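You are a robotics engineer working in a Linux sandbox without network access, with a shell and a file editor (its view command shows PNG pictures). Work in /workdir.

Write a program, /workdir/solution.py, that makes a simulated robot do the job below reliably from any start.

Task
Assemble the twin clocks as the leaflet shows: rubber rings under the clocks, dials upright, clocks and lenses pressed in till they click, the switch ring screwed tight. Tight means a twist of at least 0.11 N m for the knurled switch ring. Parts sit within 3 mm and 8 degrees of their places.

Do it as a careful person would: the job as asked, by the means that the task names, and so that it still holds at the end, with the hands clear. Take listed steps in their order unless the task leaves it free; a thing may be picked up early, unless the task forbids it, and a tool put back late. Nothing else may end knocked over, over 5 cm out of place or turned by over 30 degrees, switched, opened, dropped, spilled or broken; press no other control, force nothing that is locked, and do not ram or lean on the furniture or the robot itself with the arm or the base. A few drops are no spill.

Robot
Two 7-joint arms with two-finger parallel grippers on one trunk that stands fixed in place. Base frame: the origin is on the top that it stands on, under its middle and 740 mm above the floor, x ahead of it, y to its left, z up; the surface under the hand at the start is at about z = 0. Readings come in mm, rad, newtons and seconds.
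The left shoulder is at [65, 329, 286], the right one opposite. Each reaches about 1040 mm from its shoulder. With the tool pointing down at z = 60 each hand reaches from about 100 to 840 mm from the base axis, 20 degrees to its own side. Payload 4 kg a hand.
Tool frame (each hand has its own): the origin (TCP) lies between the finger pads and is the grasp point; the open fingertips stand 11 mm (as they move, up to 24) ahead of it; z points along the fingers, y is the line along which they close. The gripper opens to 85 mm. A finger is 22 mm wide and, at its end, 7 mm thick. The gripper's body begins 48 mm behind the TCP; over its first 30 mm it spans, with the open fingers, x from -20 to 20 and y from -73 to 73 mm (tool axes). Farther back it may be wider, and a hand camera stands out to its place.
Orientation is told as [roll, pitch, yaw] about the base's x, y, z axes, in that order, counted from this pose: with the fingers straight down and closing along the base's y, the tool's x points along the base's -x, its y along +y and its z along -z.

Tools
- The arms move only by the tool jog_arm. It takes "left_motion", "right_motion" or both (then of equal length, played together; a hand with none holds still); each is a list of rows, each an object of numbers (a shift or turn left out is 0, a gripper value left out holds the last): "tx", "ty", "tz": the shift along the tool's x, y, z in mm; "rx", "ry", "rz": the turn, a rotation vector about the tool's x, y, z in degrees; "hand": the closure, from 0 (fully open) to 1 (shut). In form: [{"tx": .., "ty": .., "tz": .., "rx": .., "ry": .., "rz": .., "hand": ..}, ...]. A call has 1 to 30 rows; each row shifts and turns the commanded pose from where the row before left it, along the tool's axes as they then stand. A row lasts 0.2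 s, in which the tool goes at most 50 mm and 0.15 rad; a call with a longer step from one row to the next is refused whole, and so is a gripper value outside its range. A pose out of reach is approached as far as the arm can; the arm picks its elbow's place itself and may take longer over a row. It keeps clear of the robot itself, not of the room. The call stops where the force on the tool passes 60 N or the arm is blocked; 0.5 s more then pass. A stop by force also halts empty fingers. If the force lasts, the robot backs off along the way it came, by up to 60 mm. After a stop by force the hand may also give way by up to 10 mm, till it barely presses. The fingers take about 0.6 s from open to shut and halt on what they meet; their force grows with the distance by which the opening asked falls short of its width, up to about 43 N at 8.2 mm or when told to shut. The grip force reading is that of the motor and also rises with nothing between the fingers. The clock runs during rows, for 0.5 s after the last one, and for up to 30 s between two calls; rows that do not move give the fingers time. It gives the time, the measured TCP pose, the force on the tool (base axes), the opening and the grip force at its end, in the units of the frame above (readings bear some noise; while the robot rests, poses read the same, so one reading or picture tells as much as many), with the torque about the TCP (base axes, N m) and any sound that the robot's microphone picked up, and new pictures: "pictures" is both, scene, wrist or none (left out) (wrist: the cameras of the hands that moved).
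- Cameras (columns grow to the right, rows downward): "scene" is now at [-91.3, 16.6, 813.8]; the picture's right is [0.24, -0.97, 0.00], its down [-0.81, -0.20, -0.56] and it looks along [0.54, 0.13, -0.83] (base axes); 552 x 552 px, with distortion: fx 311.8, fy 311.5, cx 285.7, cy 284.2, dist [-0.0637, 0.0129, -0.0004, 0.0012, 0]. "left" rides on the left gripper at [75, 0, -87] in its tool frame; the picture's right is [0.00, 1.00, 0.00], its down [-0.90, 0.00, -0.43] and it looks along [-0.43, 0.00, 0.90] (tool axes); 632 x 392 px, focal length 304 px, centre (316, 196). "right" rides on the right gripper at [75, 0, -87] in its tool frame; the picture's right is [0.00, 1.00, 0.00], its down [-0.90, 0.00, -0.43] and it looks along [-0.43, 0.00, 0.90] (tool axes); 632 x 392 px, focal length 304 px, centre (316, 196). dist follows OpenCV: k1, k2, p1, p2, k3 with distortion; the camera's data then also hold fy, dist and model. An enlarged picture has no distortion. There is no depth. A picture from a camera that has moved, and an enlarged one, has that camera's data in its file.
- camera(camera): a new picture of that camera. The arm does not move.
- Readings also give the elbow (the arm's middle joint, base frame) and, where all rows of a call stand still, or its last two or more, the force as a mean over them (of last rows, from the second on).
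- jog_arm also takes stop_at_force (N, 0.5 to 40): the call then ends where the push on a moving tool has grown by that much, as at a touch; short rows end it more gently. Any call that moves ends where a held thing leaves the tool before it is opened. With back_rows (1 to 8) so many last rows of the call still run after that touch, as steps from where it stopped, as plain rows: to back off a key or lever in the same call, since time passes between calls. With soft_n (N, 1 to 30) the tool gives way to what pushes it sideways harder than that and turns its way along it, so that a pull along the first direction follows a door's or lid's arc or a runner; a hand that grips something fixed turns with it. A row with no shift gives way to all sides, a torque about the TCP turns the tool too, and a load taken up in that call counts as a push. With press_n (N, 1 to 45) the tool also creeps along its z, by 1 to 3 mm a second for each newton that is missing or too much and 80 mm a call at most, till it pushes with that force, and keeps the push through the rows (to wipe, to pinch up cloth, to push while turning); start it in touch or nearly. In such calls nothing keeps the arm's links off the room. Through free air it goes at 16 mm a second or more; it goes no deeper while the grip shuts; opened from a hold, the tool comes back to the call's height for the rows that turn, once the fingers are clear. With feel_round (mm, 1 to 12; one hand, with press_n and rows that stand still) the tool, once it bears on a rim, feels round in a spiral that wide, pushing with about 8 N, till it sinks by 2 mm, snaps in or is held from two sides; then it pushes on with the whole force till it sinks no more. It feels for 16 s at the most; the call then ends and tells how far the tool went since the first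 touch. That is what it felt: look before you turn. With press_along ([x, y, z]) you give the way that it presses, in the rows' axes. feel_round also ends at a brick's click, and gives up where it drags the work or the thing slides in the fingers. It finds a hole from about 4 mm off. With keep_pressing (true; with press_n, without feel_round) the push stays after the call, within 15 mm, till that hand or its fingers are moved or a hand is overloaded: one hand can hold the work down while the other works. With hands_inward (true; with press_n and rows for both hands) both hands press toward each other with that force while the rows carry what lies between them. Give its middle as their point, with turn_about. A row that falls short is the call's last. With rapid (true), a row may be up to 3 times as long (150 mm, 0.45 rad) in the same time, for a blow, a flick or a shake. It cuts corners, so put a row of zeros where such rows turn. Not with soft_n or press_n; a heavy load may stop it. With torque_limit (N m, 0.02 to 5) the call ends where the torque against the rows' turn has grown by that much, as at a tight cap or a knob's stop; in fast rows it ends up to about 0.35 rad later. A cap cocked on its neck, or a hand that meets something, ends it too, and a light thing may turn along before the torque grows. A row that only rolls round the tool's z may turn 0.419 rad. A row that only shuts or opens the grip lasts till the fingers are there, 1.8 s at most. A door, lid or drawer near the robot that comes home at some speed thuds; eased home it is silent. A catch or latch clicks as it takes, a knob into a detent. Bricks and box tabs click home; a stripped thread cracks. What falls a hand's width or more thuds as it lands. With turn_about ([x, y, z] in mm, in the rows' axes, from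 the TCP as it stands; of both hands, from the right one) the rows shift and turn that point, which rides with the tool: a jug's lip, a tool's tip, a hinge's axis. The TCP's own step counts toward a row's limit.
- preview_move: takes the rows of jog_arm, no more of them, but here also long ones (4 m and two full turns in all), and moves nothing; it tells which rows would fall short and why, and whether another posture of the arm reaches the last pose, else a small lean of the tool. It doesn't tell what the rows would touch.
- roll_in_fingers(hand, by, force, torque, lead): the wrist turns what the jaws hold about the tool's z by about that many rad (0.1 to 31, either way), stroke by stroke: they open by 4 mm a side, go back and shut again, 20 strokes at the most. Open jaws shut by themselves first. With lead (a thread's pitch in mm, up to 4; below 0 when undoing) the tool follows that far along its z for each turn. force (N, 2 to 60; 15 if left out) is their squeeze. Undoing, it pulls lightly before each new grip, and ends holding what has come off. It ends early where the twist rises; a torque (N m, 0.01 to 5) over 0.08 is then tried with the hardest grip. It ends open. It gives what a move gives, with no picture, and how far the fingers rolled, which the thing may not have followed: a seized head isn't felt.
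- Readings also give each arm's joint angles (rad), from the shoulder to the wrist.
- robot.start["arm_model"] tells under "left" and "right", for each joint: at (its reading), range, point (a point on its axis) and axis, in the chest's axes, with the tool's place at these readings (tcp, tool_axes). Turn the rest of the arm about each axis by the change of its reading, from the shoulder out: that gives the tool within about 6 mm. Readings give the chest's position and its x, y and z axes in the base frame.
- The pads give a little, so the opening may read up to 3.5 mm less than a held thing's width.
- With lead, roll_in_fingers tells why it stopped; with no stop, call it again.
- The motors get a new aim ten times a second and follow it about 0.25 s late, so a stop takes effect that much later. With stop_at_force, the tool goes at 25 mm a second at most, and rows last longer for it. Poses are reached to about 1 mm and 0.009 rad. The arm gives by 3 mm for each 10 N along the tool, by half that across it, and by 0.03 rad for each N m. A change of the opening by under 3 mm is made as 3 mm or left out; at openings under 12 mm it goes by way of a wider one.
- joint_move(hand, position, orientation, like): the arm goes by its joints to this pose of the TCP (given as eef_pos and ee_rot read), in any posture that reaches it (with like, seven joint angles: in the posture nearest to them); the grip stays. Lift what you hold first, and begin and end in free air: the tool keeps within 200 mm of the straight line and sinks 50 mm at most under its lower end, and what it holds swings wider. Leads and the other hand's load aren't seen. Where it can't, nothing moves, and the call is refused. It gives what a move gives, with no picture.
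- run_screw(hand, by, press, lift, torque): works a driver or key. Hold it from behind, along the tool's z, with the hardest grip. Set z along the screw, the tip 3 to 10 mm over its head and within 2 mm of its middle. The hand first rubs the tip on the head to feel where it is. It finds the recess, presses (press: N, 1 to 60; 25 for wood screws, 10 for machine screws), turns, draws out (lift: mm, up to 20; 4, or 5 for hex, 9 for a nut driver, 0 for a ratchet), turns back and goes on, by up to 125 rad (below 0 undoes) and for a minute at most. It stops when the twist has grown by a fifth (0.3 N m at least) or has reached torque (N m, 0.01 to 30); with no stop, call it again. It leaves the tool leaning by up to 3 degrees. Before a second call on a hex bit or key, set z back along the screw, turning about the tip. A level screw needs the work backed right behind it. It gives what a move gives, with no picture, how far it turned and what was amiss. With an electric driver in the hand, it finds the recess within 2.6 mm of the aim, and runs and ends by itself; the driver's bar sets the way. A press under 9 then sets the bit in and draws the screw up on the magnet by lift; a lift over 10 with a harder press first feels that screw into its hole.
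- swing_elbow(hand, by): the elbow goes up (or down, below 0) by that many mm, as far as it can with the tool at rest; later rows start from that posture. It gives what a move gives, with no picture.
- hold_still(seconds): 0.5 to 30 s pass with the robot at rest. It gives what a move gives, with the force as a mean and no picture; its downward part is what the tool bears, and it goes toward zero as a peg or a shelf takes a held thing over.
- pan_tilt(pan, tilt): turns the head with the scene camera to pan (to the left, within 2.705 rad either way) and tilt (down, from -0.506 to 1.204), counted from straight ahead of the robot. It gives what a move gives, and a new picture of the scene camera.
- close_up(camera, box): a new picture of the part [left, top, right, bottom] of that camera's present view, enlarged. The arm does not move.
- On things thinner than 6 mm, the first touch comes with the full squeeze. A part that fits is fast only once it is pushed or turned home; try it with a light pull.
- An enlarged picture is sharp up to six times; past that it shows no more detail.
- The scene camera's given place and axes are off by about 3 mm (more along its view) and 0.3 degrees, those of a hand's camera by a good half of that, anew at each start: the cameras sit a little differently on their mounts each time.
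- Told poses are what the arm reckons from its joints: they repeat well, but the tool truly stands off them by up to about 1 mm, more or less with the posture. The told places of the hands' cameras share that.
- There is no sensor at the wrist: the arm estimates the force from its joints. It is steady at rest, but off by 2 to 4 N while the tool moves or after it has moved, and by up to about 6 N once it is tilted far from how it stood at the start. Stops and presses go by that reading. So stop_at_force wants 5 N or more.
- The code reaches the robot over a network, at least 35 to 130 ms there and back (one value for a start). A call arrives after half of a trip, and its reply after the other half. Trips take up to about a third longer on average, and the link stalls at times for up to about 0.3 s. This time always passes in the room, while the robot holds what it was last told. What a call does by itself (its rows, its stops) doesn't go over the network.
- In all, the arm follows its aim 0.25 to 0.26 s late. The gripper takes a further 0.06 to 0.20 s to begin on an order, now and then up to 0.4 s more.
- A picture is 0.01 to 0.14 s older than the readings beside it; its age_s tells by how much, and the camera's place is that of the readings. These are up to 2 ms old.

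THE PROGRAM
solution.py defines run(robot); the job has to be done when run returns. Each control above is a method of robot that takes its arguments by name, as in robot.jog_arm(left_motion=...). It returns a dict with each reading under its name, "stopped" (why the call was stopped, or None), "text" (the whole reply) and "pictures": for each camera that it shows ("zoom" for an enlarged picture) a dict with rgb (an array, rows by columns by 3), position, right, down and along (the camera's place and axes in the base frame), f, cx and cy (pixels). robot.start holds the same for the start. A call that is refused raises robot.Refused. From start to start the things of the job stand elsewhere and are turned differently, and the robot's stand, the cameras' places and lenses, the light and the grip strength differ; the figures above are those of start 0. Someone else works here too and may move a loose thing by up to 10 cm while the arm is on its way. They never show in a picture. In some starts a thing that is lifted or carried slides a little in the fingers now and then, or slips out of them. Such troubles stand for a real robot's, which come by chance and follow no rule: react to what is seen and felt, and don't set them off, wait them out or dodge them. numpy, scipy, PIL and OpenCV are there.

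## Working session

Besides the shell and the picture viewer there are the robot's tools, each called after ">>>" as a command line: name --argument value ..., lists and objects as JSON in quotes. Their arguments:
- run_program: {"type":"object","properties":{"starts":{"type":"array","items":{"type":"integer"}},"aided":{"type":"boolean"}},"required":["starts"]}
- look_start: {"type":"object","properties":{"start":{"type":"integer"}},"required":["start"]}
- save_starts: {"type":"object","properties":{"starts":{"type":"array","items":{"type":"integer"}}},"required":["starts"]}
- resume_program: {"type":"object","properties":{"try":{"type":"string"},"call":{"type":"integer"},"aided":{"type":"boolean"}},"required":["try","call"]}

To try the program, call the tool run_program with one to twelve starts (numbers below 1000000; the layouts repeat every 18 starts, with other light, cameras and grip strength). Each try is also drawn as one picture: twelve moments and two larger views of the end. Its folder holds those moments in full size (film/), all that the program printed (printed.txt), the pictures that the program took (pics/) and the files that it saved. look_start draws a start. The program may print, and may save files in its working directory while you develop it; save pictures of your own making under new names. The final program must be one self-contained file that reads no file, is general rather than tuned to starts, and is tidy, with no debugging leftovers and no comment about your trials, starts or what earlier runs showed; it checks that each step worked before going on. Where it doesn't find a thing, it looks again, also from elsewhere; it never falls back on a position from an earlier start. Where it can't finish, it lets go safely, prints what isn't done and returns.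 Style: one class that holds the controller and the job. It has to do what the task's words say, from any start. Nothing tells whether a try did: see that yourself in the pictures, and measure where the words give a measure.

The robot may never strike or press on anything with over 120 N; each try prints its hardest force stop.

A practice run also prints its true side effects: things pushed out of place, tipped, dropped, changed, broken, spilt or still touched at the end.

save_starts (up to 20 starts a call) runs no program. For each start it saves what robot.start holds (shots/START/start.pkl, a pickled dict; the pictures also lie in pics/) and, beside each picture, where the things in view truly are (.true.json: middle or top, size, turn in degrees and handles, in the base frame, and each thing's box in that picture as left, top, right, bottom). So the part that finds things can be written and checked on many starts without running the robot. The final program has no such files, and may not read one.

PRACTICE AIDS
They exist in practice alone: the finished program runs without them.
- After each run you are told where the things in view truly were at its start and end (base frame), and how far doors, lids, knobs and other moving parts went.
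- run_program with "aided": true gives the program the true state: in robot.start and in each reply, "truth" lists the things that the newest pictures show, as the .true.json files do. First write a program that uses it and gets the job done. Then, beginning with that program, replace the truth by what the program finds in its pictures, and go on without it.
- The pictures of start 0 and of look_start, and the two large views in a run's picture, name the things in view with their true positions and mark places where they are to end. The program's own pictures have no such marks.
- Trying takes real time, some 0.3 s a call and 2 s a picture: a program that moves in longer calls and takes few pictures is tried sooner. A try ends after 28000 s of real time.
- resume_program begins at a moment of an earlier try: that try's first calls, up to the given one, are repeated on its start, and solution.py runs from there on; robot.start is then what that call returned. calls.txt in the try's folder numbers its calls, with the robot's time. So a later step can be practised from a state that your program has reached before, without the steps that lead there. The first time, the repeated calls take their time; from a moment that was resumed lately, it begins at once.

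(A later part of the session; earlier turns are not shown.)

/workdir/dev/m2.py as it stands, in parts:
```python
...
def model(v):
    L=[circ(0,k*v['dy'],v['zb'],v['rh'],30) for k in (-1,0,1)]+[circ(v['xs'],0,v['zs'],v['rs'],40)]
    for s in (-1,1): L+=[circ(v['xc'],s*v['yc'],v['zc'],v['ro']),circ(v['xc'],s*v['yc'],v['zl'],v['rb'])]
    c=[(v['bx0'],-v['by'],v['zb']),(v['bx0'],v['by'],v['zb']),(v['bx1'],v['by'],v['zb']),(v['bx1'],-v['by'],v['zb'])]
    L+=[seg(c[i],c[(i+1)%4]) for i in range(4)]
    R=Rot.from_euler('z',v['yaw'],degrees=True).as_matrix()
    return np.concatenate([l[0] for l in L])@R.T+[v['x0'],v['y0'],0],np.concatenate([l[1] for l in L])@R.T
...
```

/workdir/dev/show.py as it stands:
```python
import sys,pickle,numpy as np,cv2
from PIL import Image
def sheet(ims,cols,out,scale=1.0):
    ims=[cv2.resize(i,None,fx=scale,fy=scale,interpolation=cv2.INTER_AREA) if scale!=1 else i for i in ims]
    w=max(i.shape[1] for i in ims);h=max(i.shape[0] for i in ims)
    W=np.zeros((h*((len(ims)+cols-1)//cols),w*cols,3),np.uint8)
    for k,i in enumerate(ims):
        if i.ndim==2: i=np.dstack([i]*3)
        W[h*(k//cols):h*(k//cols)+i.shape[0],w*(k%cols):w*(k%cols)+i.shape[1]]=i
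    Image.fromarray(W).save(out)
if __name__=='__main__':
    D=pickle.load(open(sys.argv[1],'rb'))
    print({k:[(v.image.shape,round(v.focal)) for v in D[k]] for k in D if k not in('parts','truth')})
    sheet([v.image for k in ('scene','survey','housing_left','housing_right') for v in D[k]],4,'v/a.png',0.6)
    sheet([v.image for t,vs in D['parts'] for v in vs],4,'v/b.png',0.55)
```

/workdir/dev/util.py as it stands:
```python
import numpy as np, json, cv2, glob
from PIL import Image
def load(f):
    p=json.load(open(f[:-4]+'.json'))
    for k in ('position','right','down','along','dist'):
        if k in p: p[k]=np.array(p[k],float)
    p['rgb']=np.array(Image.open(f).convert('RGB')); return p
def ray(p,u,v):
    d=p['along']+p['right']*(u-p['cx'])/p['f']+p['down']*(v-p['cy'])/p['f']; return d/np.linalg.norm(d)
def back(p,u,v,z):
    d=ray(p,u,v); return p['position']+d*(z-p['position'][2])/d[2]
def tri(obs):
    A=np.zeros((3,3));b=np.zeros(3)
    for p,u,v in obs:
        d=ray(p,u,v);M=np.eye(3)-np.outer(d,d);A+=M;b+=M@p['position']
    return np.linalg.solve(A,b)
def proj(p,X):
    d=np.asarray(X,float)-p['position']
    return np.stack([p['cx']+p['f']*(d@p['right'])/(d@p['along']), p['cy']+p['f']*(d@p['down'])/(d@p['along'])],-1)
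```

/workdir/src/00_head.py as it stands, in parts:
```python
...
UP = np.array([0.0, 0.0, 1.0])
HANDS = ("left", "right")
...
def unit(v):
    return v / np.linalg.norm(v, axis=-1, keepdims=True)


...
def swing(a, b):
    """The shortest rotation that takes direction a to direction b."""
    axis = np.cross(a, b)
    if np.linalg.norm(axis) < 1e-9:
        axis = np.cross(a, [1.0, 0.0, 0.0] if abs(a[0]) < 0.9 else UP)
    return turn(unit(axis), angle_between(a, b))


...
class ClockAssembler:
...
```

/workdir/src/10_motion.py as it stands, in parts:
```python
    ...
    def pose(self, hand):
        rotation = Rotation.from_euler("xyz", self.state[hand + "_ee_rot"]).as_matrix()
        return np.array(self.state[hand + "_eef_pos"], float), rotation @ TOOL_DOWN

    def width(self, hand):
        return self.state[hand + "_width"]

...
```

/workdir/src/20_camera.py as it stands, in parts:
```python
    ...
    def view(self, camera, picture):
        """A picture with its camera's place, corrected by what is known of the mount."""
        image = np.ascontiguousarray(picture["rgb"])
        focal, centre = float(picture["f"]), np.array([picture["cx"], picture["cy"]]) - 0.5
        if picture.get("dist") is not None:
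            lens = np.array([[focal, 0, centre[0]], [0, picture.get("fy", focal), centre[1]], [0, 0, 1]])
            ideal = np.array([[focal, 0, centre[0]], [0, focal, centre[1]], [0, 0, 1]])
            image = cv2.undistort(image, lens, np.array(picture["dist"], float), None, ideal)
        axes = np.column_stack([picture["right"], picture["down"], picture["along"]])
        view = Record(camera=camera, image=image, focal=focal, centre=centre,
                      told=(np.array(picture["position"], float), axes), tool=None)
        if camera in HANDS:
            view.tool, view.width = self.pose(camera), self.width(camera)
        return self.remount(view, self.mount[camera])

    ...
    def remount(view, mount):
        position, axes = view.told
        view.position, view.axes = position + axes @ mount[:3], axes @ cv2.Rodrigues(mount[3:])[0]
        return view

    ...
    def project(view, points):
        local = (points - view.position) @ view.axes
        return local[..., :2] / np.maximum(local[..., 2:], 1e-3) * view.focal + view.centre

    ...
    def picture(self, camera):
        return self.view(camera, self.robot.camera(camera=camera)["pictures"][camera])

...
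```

```bash
cd /workdir && mkdir -p data && for s in 0 1 7 8 9 10 11 13 15 17; do mv runs/015_start$s/data.pkl data/$s.pkl; done; mv runs/014_start6/data.pkl data/6.pkl; for s in 2 12; do mv runs/016_start$s/data.pkl data/$s.pkl; done; df -h . | tail -1
cat dev/m2.py | head -40; python3 - <<'EOF'
import pickle,sys,cv2
sys.path.insert(0,'dev')
from show import sheet
ims=[]
for s in (0,1,2,6,7,8,9,10,11,12,13,15,17):
    D=pickle.load(open(f'data/{s}.pkl','rb'))
    for t,vs in D['parts']:
        if t['tilt']>0:
            print(s,t['name'],t['centre'],t['yaw'],t['tilt'],len(vs))
            ims+=[v.image[:,120:512] for v in vs[:3]]+[vs[0].image[:,120:512]*0]*(3-len(vs))
sheet(ims,9,'v/a.png',0.5)
EOF
```

```text
/dev/vda        252G  2.1G   80G   3% /
from util import *
from scipy.optimize import least_squares
from scipy.spatial.transform import Rotation as Rot
from scipy.ndimage import map_coordinates, gaussian_filter
import sys
np.set_printoptions(precision=2,suppress=True,linewidth=200)
P='../runs/004_start0/pics/'
pics=[load(f) for f in sorted(glob.glob(P+'0[0-2]*_zoom.png'))]
for p in pics: p['g']=gaussian_filter(p['rgb'].astype(float).mean(2),0.8)
V=dict(x0=300.,y0=150.7,yaw=0.,zb=69.3,dy=38.,rh=6.5,xs=-54.,zs=88.,rs=9.,xc=71.,yc=54.,zc=90.,ro=35.,ri=32.,zl=84.,rb=25.,bx0=-24.,bx1=12.4,by=57.,
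   c0=0,c1=0,c2=0,c3=0,c4=0,c5=0)
def circ(x,y,z,r,n=60):
    t=np.linspace(0,2*np.pi,n,endpoint=False); P=np.stack([x+r*np.cos(t),y+r*np.sin(t),z+0*t],1)
    return P,np.stack([-np.sin(t),np.cos(t),0*t],1)
def seg(a,b,n=30):
    a=np.array(a);b=np.array(b);t=np.linspace(.05,.95,n)[:,None]; return a+(b-a)*t,np.tile((b-a)/np.linalg.norm(b-a),(n,1))
def model(v):
    L=[circ(0,k*v['dy'],v['zb'],v['rh'],30) for k in (-1,0,1)]+[circ(v['xs'],0,v['zs'],v['rs'],40)]
    for s in (-1,1): L+=[circ(v['xc'],s*v['yc'],v['zc'],v['ro']),circ(v['xc'],s*v['yc'],v['zl'],v['rb'])]
    c=[(v['bx0'],-v['by'],v['zb']),(v['bx0'],v['by'],v['zb']),(v['bx1'],v['by'],v['zb']),(v['bx1'],-v['by'],v['zb'])]
    L+=[seg(c[i],c[(i+1)%4]) for i in range(4)]
    R=Rot.from_euler('z',v['yaw'],degrees=True).as_matrix()
    return np.concatenate([l[0] for l in L])@R.T+[v['x0'],v['y0'],0],np.concatenate([l[1] for l in L])@R.T
def cam(p,v):
    C=np.stack([p['right'],p['down'],p['along']],1); q=dict(p)
    q['position']=p['position']+C@[v['c0'],v['c1'],v['c2']]
    C=C@Rot.from_rotvec(np.radians([v['c3'],v['c4'],v['c5']])).as_matrix()
    q['right'],q['down'],q['along']=C.T; return q
def draw(v,name,idx):
    X,T=model(v); out=[]
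    for i in idx:
        p=pics[i]; im=p['rgb'].copy()
        for u in proj(cam(p,v),X): cv2.circle(im,(int(round((u[0]-.5)*16)),int(round((u[1]-.5)*16))),20,(255,0,0),-1,cv2.LINE_AA,4)
        out.append(im)
    Image.fromarray(np.vstack([np.hstack(out[k:k+3]) for k in range(0,len(out),3)])).save(name)
if __name__=='__main__':
    draw(V,'../v/a.png',[0,1,2,6,7,8,9,10,11])
0 blue lamp lens [149.0, 379.0, 12.0] -105.0 180 3
2 orange lamp lens [193.0, 191.0, 9.0] -89.0 90 3
2 green lamp lens [195.0, 220.0, 9.0] 99.0 90 3
6 white rev counter [424.0, -163.0, 27.0] 92.0 83 4
7 white rev counter [464.0, -44.0, 30.0] 160.0 66 3
8 rubber mounting ring [370.0, 245.0, 21.0] 9.0 35 3
9 white rev counter [409.0, 10.0, 31.0] -180.0 61 3
11 blue lamp lens [149.0, 353.0, 9.0] 99.0 94 3
11 rubber mounting ring [438.0, 362.0, 20.0] -172.0 32 3
12 orange lamp lens [41.0, 271.0, 9.0] -124.0 90 2
13 rubber mounting ring [441.0, 259.0, 19.0] 97.0 29 3
15 white rev counter [463.0, -102.0, 26.0] -105.0 83 3
15 orange lamp lens [149.0, 230.0, 12.0] -140.0 157 3
17 rubber mounting ring [425.0, 293.0, 21.0] 24.0 35 3
```

View /workdir/v/a.png

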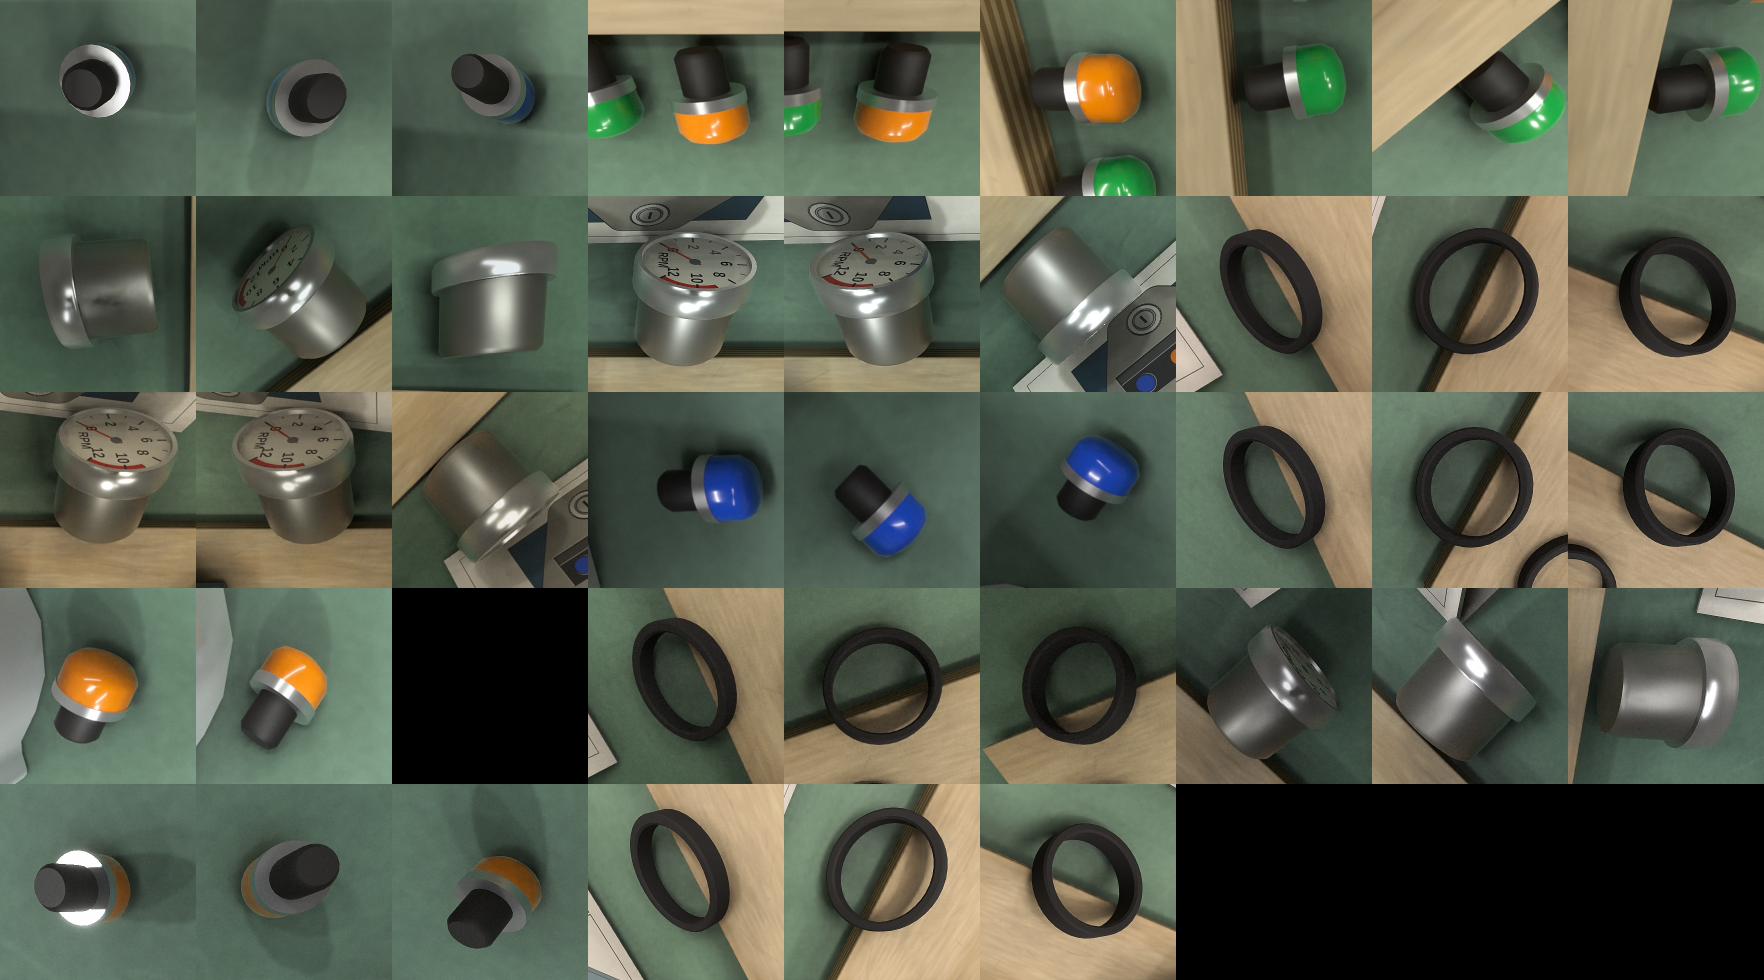

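```bash
cd /workdir && cat > dev/off.py <<'EOF'
import sys,pickle,glob,time,numpy as np,cv2
sys.path.insert(0,'/workdir/dev')
from show import sheet
np.set_printoptions(precision=2,suppress=True,linewidth=220)
exec(''.join(open(f).read() for f in sorted(glob.glob('/workdir/src/[0-8]*.py'))),globals())
class Fake: start={}
STARTS=(0,1,2,6,7,8,9,10,11,12,13,15,17)
def data(s): return pickle.load(open(f'/workdir/data/{s}.pkl','rb'))
def true(D,name): return [t for t in D['truth'] if name in t['name']]
EOF
cat > dev/t.py <<'EOF'
from off import *
A=ClockAssembler(Fake)
def col(v,P,r=12):
    g=np.array([[x,y,0] for x in np.linspace(-r,r,7) for y in np.linspace(-r,r,7)])+P
    u=A.project(v,g).round().astype(int); h,w=v.image.shape[:2]
    if (u<0).any() or (u[:,0]>=w).any() or (u[:,1]>=h).any(): return np.full(3,np.nan)
    return np.median(v.image[u[:,1],u[:,0]],0)
f=lambda c:'%4.0f %5.2f %5.2f'%(c[1],np.log(c[0]/c[1]),np.log(c[2]/c[1]))
for s in STARTS:
    D=data(s); H=np.array(true(D,'housing')[0]['centre']); H[2]=0
    for v in (D['scene'][2],D['survey'][2],D['survey'][0]):
        print('%2d %5s'%(s,v.camera),'mat',f(col(v,H+[-135,-130*(1 if v.camera!='left' else -.3),0],8)),'| wood',f(col(v,H+[-85,-120*(1 if v.camera!='left' else -.9),18],8)),'| housing',f(col(v,H+[12,0,66],5)))
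EOF
python3 dev/t.py 2>&1 | grep -v Warn
```

```text
 0 scene mat  145 -0.21 -0.17 | wood  175  0.12 -0.24 | housing  153  0.04 -0.08
 0 right mat  146 -0.20 -0.16 | wood  174  0.12 -0.23 | housing  162  0.03 -0.07
 0  left mat  157 -0.18 -0.17 | wood  181  0.12 -0.22 | housing  168  0.04 -0.08
 1 scene mat  141 -0.24 -0.12 | wood  163  0.10 -0.20 | housing  151  0.00 -0.03
 1 right mat  131 -0.23 -0.12 | wood  153  0.11 -0.19 | housing  152  0.01 -0.02
 1  left mat  152 -0.23 -0.09 | wood  179  0.08 -0.16 | housing  168  0.00  0.00
 2 scene mat  150 -0.14 -0.20 | wood  179  0.18 -0.27 | housing  167  0.10 -0.10
 2 right mat  163 -0.20 -0.19 | wood  187  0.12 -0.26 | housing  190  0.04 -0.08
 2  left mat  181 -0.19 -0.14 | wood  218  0.11 -0.20 | housing  219  0.03 -0.05
 6 scene mat  103 -0.08 -0.24 | wood  164  0.13 -0.31 | housing   59  0.03 -0.09
 6 right mat  117 -0.21 -0.20 | wood  154  0.09 -0.27 | housing   61 -0.03 -0.03
 6  left mat  103 -0.20 -0.18 | wood  138  0.10 -0.24 | housing   57 -0.02 -0.02
 7 scene mat  106 -0.21 -0.21 | wood  145  0.11 -0.28 | housing  122  0.04 -0.10
 7 right mat  127 -0.26 -0.18 | wood  164  0.08 -0.25 | housing  140 -0.01 -0.08
 7  left mat  132 -0.20 -0.21 | wood  160  0.12 -0.26 | housing  134  0.04 -0.11
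 8 scene mat  121 -0.15 -0.19 | wood  139  0.18 -0.26 | housing  126  0.08 -0.10
 8 right mat  nan   nan   nan | wood  155  0.15 -0.27 | housing  151  0.05 -0.10
 8  left mat  nan   nan   nan | wood  162  0.16 -0.25 | housing  153  0.08 -0.10
 9 scene mat  134 -0.18 -0.24 | wood  173  0.14 -0.32 | housing  144  0.06 -0.15
 9 right mat  nan   nan   nan | wood  167  0.16 -0.31 | housing  158  0.06 -0.14
 9  left mat  nan   nan   nan | wood  167  0.14 -0.31 | housing  153  0.07 -0.14
10 scene mat  137 -0.18 -0.19 | wood  167  0.15 -0.27 | housing  160  0.06 -0.10
10 right mat  nan   nan   nan | wood  182  0.12 -0.26 | housing  198  0.04 -0.09
10  left mat  nan   nan   nan | wood  181  0.11 -0.23 | housing  188  0.03 -0.09
11 scene mat  129 -0.23 -0.13 | wood  156  0.11 -0.20 | housing  143  0.03 -0.03
11 right mat  127 -0.21 -0.13 | wood  154  0.13 -0.21 | housing  152  0.04 -0.04
11  left mat  139 -0.16 -0.16 | wood  163  0.14 -0.22 | housing  156  0.06 -0.07
12 scene mat  171 -0.22 -0.14 | wood  203  0.10 -0.21 | housing  169  0.03 -0.05
12 right mat  nan   nan   nan | wood  189  0.11 -0.22 | housing  176  0.02 -0.06
12  left mat  nan   nan   nan | wood  177  0.11 -0.21 | housing  163  0.04 -0.07
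13 scene mat  147 -0.24 -0.20 | wood  168  0.12 -0.27 | housing  138  0.03 -0.10
13 right mat  162 -0.23 -0.19 | wood  184  0.11 -0.26 | housing  151  0.02 -0.10
13  left mat  132 -0.17 -0.19 | wood  155  0.13 -0.26 | housing  128  0.05 -0.11
15 scene mat  114 -0.25 -0.17 | wood  132  0.11 -0.26 | housing  117  0.00 -0.07
15 right mat  123 -0.23 -0.14 | wood  138  0.11 -0.23 | housing  128  0.03 -0.05
15  left mat  131 -0.23 -0.13 | wood  158  0.09 -0.19 | housing  132  0.02 -0.03
17 scene mat  157 -0.14 -0.20 | wood  189  0.16 -0.27 | housing  174  0.07 -0.11
17 right mat  172 -0.15 -0.18 | wood  207  0.14 -0.26 | housing  198  0.06 -0.10
17  left mat  166 -0.16 -0.17 | wood  197  0.11 -0.23 | housing  174  0.06 -0.09
```

```bash
cd /workdir && python3 -c "
import pickle;print({k:round(float(x),2) for k,x in pickle.load(open('dev/v004.pkl','rb')).items()})" && python3 - <<'EOF'
import pickle,sys,cv2
sys.path.insert(0,'dev')
from show import sheet
ims=[]
D=pickle.load(open(f'data/2.pkl','rb'))
for t,vs in D['parts']:
    if 'green' in t['name']: ims+=[vs[0].image]
    if 'rev' in t['name'] or 'knurl' in t['name']: ims+=[vs[0].image,vs[1].image]
ims+=[D['housing_left'][0].image]
sheet(ims,2,'v/a.png',1)
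EOF
```

```text
{'x0': 301.75, 'y0': 150.17, 'yaw': 0.15, 'zb': 78.36, 'dy': 36.61, 'rh': 6.21, 'xs': -51.89, 'zs': 95.76, 'rs': 9.23, 'xc': 67.31, 'yc': 50.9, 'zc': 95.51, 'ro': 33.19, 'ri': -683184127998.93, 'zl': 94.66, 'rb': 25.15, 'bx0': -23.24, 'bx1': 12.09, 'by': 54.74, 'c0': -0.02, 'c1': 2.31, 'c2': -0.05, 'c3': -0.05, 'c4': 0.21, 'c5': -0.11}
```

View /workdir/v/a.png

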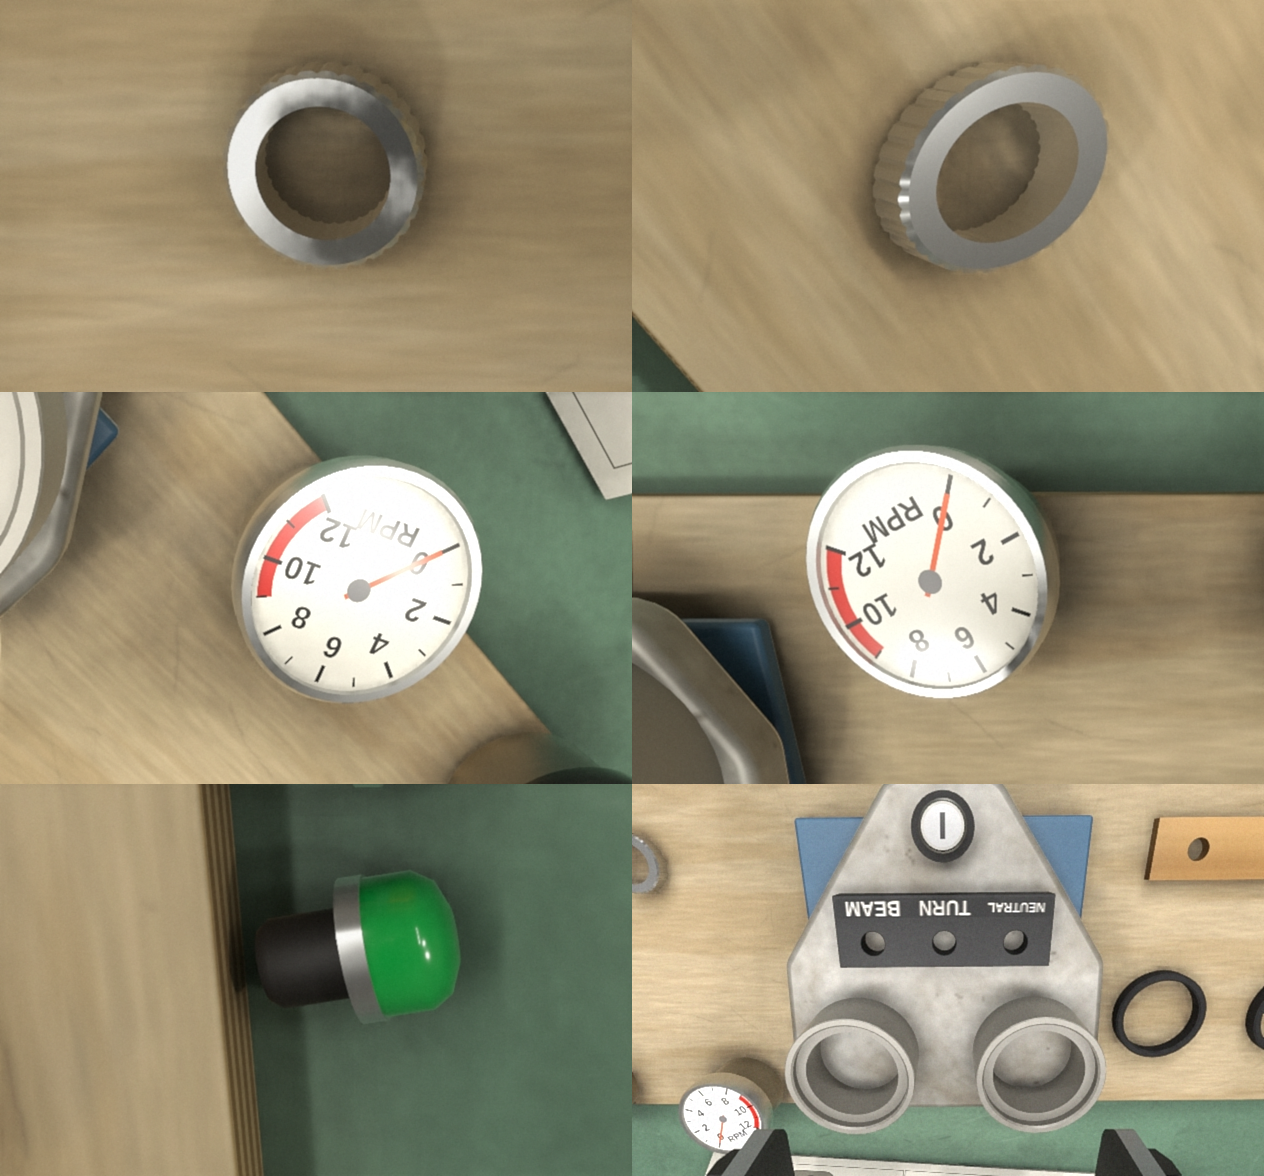

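```bash
cd /workdir && python3 - <<'EOF'
s=open('src/00_head.py').read()
head,cls=s.split("class Setback")
consts,funcs=head.split("def unit")
open('src/00_head.py','w').write(consts.rstrip()+"\n")
open('src/05_helpers.py','w').write("\n\ndef unit"+funcs.rstrip()+'''


def circle(x, y, z, radius, count=36):
    angles = np.arange(count) * 2 * np.pi / count
    return np.column_stack([x + radius * np.cos(angles), y + radius * np.sin(angles), np.full(count, float(z))])


def rectangle(x0, x1, y0, y1, z):
    return np.array([[x0, y0, z], [x1, y0, z], [x1, y1, z], [x0, y1, z]], float)


def along_loops(loops, spacing):
    """Evenly spaced points on closed polygons, with their tangents."""
    points, tangents = [], []
    for loop in loops:
        sides = np.roll(loop, -1, 0) - loop
        lengths = np.linalg.norm(sides, axis=1) + 1e-9
        ends = np.cumsum(lengths)
        marks = np.arange(spacing / 2, ends[-1], spacing)
        side = np.searchsorted(ends, marks)
        tangents.append(sides[side] / lengths[side, None])
        points.append(loop[side] + tangents[-1] * (marks - ends[side] + lengths[side])[:, None])
    return np.vstack(points), np.vstack(tangents)


def lattice(xs, ys, zs):
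    return np.stack(np.meshgrid(xs, ys, zs, indexing="ij"), -1).reshape(-1, 3)


def ramp(value, zero, one):
    return np.clip((value - zero) / (one - zero), 0, 1)


def sample(image, pixels):
    """Interpolated values of a picture at pixels (..., 2); zero outside of it."""
    flat = np.asarray(pixels, np.float32).reshape(-1, 1, 2)
    values = np.concatenate([cv2.remap(image, flat[i:i + 30000], None, cv2.INTER_LINEAR)
                             for i in range(0, len(flat), 30000)])
    return values.reshape(pixels.shape[:-1] + image.shape[2:])
''')
open('src/08_class.py','w').write("\n\nclass Setback"+cls.rstrip()+'''
        self.gain = {camera: np.array([0.96, 1.0, 1.08], np.float32) for camera in self.mount}

''')
EOF
cat > src/02_parts.py <<'EOF'

# The parts: convex pieces along an axis, each a shade and a profile of (radius, height).
LENS_PIECES = [("dark", [(4.6, 0), (5.8, 1.2), (5.8, 10)]), (None, [(9, 10), (9, 13)])]
LENS_DOME = [(8.5, 13), (8.4, 19), (5, 23), (0.1, 24)]
CLOCK_BODY = [(22.5, 0), (24, 1.5), (24, 34)]
CLOCK_BEZEL = [(28, 34), (28, 45), (27, 47.8)]
CLOCK_DIAL = [(25, 47.8), (25, 48)]
SHAPES = {
    **{colour + " lens": Record(pieces=LENS_PIECES + [(colour, LENS_DOME)], bore=0, radius=9, height=24)
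       for colour in ("green", "orange", "blue")},
    "switch ring": Record(pieces=[(None, [(15.6, 0), (15.6, 9.2)]), ("grey", [(15, 9.8), (15, 10)])],
                          bore=10.2, radius=16, height=10),
    "rubber ring": Record(pieces=[("dark", [(28.5, 0), (29.5, 1), (29.5, 10), (28.5, 11)])],
                          bore=24.7, radius=29.5, height=11),
    "black clock": Record(pieces=[(None, CLOCK_BODY), ("dark", CLOCK_BEZEL), ("dark", CLOCK_DIAL)],
                          bore=0, radius=28, height=48),
    "white clock": Record(pieces=[("grey", CLOCK_BODY), ("grey", CLOCK_BEZEL), ("grey", CLOCK_DIAL)],
                          bore=0, radius=28, height=48),
}
EOF
cat > src/30_vision.py <<'EOF'
    # ---------------------------------------------------------------- vision

    def balance(self, view):
        """Sets a camera's colour gains by the wood of the board."""
        wood = view.image[self.shade(view, "wood") > 0.9]
        if len(wood) > 2000:
            self.gain[view.camera] = (WOOD / np.median(wood, 0)).astype(np.float32)

    def log_colour(self, view):
        return np.log(view.image * self.gain[view.camera] + np.float32(12))

    def shade(self, view, name):
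        """How surely, from 0 to 1, each pixel has a certain shade."""
        red, green, blue = cv2.split(self.log_colour(view))
        warm, cold = red - green, blue - green
        light = np.maximum(np.maximum(red, green), blue)
        dark = ramp(light, np.log(95), np.log(65))
        plain = ramp(np.maximum(np.abs(warm + 0.02) * 0.8, np.abs(cold + 0.2 * warm)), 0.115, 0.06)
        return {
            "dark": dark * ramp(np.hypot(warm, cold), 0.3, 0.18),
            "grey": plain * ramp(light, np.log(60), np.log(80)),
            "white": plain * ramp(light, np.log(135), np.log(170)),
            "wood": ramp(warm, -0.04, 0.02) * ramp(cold, -0.07, -0.11) * ramp(red - blue, 0.9, 0.7) * (1 - dark),
            "green": ramp(np.minimum(-warm, -cold), 0.25, 0.45),
            "orange": ramp(red - blue, 0.75, 1.05) * ramp(warm, 0.15, 0.3),
            "blue": ramp(cold, 0.35, 0.55),
        }[name]

    def redrawn(self, view, point, half_size, grain, along=None):
        """A view turned to a point or to a direction, centred on the point, at so many mm a pixel."""
        along = unit(point - view.position) if along is None else along
        aim = swing(UP, view.axes.T @ along)
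        new = Record(camera=view.camera, told=view.told, aim=view.aim @ aim, grain=grain, centre=np.zeros(2),
                     position=view.position, axes=view.axes @ aim, focal=(point - view.position) @ along / grain)
        size = 2 * int(half_size / grain) + 1
        new.centre = size // 2 - self.project(new, point)
        source, target = (np.array([[v.focal, 0, v.centre[0]], [0, v.focal, v.centre[1]], [0, 0, 1]])
                          for v in (view, new))
        warp = target @ aim.T @ np.linalg.inv(source)
        smooth = cv2.GaussianBlur(view.image.astype(np.float32), None, max(0.5 * view.focal / new.focal, 0.7))
        new.image = cv2.warpPerspective(smooth, warp, (size, size), borderMode=cv2.BORDER_REPLICATE)
        new.seen = cv2.warpPerspective(np.ones(view.image.shape[:2], np.float32), warp, (size, size))
        return new

    def features(self, view, shades, blur):
        """Edges by their doubled direction, then the wanted shades, as layers of one picture."""
        colour = self.log_colour(view)
        across, down = (cv2.Sobel(colour, -1, *order) / 4 for order in ((1, 0), (0, 1)))
        strength = np.sqrt((across ** 2 + down ** 2).sum(-1)) + 1e-6
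        weight = (1 - np.exp(-(strength / 0.2) ** 1.5)) / strength ** 2
        layers = [weight * (across ** 2 - down ** 2).sum(-1), weight * 2 * (across * down).sum(-1)]
        layers += [2 * self.shade(view, name) - 1 for name in shades]
        stack = np.dstack(layers) * view.seen[..., None]
        return cv2.GaussianBlur(stack.astype(np.float32), None, blur)

    def edge_normals(self, view, points, tangents):
        pixels = self.project(view, points)
        step = self.project(view, points + 0.1 * tangents) - pixels
        return pixels, unit(step[:, ::-1] * [1, -1] + 1e-12), np.linalg.norm(step, axis=1) * 10 * view.grain

    def pattern(self, view, edges, patches):
        """Pixels, with weights for the layers of the features, for some edges and shaded patches."""
        pixels, normals, lengths = self.edge_normals(view, *edges[:2])
        weights = np.zeros((len(pixels), 2 + len(patches)))
        weights[:, 0], weights[:, 1] = normals[:, 0] ** 2 - normals[:, 1] ** 2, 2 * normals[:, 0] * normals[:, 1]
        weights *= (edges[2] * lengths / lengths.sum())[:, None]
        for layer, (points, shares) in enumerate(patches, 2):
            pixels = np.vstack([pixels, self.project(view, points)])
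            weights = np.vstack([weights, np.outer(shares, np.arange(weights.shape[1]) == layer)])
        return pixels, weights

    def votes(self, view, features, pattern, anchor, places):
        """How well a pattern, made for a thing at an anchor, fits with the thing at other places."""
        offsets = (pattern[0] - self.project(view, anchor)).round().astype(int)
        half = np.abs(offsets).max()
        kernel = np.zeros((2 * half + 1, 2 * half + 1, features.shape[2]), np.float32)
        np.add.at(kernel, (offsets[:, 1] + half, offsets[:, 0] + half), pattern[1])
        padded = cv2.copyMakeBorder(features, *[half] * 4, cv2.BORDER_CONSTANT)
        return sample(cv2.matchTemplate(padded, kernel, cv2.TM_CCORR), self.project(view, places))

    def nearest_edges(self, view, points, tangents, reach):
        """For points on a model's edges: where the picture has its edge, and how clear that is."""
        pixels, normals, _ = self.edge_normals(view, points, tangents)
        steps = np.arange(-round(reach / view.grain) - 1, round(reach / view.grain) + 1.1, 0.5)
        line = pixels[:, None] + normals[:, None] * steps[:, None]
        colour = sample(self.log_colour(view), line)
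        seen = sample(view.seen, line).min(1) > 0.99
        contrast = np.linalg.norm(colour[:, 4:] - colour[:, :-4], axis=2)
        peak = np.zeros_like(contrast)
        peak[:, 1:-1] = (contrast[:, 1:-1] >= np.maximum(contrast[:, 2:], contrast[:, :-2])) * contrast[:, 1:-1]
        best = (np.sqrt(peak) * (1 - 0.6 * (steps[2:-2] / steps[-1]) ** 2)).argmax(1)
        clear = ramp(peak[np.arange(len(best)), best], 0.04, 0.16) * seen
        return pixels + normals * steps[2:-2][best, None], normals, clear

    def fit_edges(self, views, model, values, reaches, slack):
        """Draws a model's edges onto those of the pictures; `slack` is how far each value may be expected to go.

        model(view, values, edges) gives the view as the values correct it, and the edges' points and tangents
        in the room; it picks the edges anew when they are None, and gives them back as its last result.
        """
        start = np.array(values, float)
        for reach in reaches:
            matches = []
            for view in views:
                corrected, points, tangents, edges = model(view, values, None)
                matches.append((view, edges, *self.nearest_edges(corrected, points, tangents, reach)))

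            def misses(values):
                parts = [((self.project(*model(view, values, edges)[:2]) - found) * normals).sum(1) * view.grain * clear
                         for view, edges, found, normals, clear in matches]
                return np.concatenate(parts + [0.1 * reach * (values - start) / slack])

            values = least_squares(misses, values, loss="cauchy", f_scale=0.25 * reach, x_scale=slack, max_nfev=8).x
        clear = np.concatenate([match[-1] for match in matches])
        return values, float((clear * (np.abs(misses(values)[:len(clear)]) < 0.4 * reach * clear)).mean())

EOF
sed -i 's/told=(np.array(picture\["position"\], float), axes), tool=None)/told=(np.array(picture["position"], float), axes), aim=np.eye(3))/' src/20_camera.py
python3 - <<'EOF'
p='/workdir/src/20_camera.py'; s=open(p).read()
s=s.replace('''        if camera in HANDS:
            view.tool, view.width = self.pose(camera), self.width(camera)
''','')
s=s.replace("axes @ cv2.Rodrigues(mount[3:])[0]\n","axes @ cv2.Rodrigues(mount[3:])[0] @ view.aim\n")
open(p,'w').write(s)
p='/workdir/src/00_head.py'; s=open(p).read()
s+='WOOD = np.array([180.0, 165.0, 139.0])\n'
open(p,'w').write(s)
p='/workdir/dev/off.py'; s=open(p).read()
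s=s.replace("def data(s): return pickle.load(open(f'/workdir/data/{s}.pkl','rb'))","""def data(s):
    D=pickle.load(open(f'/workdir/data/{s}.pkl','rb'))
    for v in [v for k in ('scene','survey','housing_left','housing_right') for v in D[k]]+[v for t,vs in D['parts'] for v in vs]: v.aim=np.eye(3)
    return D
def dots(im,U,c=(255,0,0),r=1.0):
    im=np.ascontiguousarray(np.clip(im,0,255).astype(np.uint8))
    for u in U:
        if np.abs(u).max()<5000: cv2.circle(im,(int(round(u[0]*16)),int(round(u[1]*16))),int(r*16),c,-1,cv2.LINE_AA,4)
    return im""")
open(p,'w').write(s)
EOF
cat > dev/t.py <<'EOF'
from off import *
ims=[]
for s in (0,6,7,15):
    A=ClockAssembler(Fake); D=data(s)
    for v in D['scene'][1:]:
        A.balance(v)
        g=lambda n:A.shade(v,n)[...,None]
        lab=g('wood')*[120,80,0]+g('grey')*[120,120,120]+g('white')*[130,130,130]+g('dark')*[255,0,255]+g('green')*[0,255,0]+g('orange')*[255,128,0]+g('blue')*[0,80,255]
        ims+=[v.image,np.clip(lab,0,255).astype(np.uint8)]
sheet(ims,4,'v/a.png',0.8)
EOF
python3 dev/t.py
```

```text
(no output)
```

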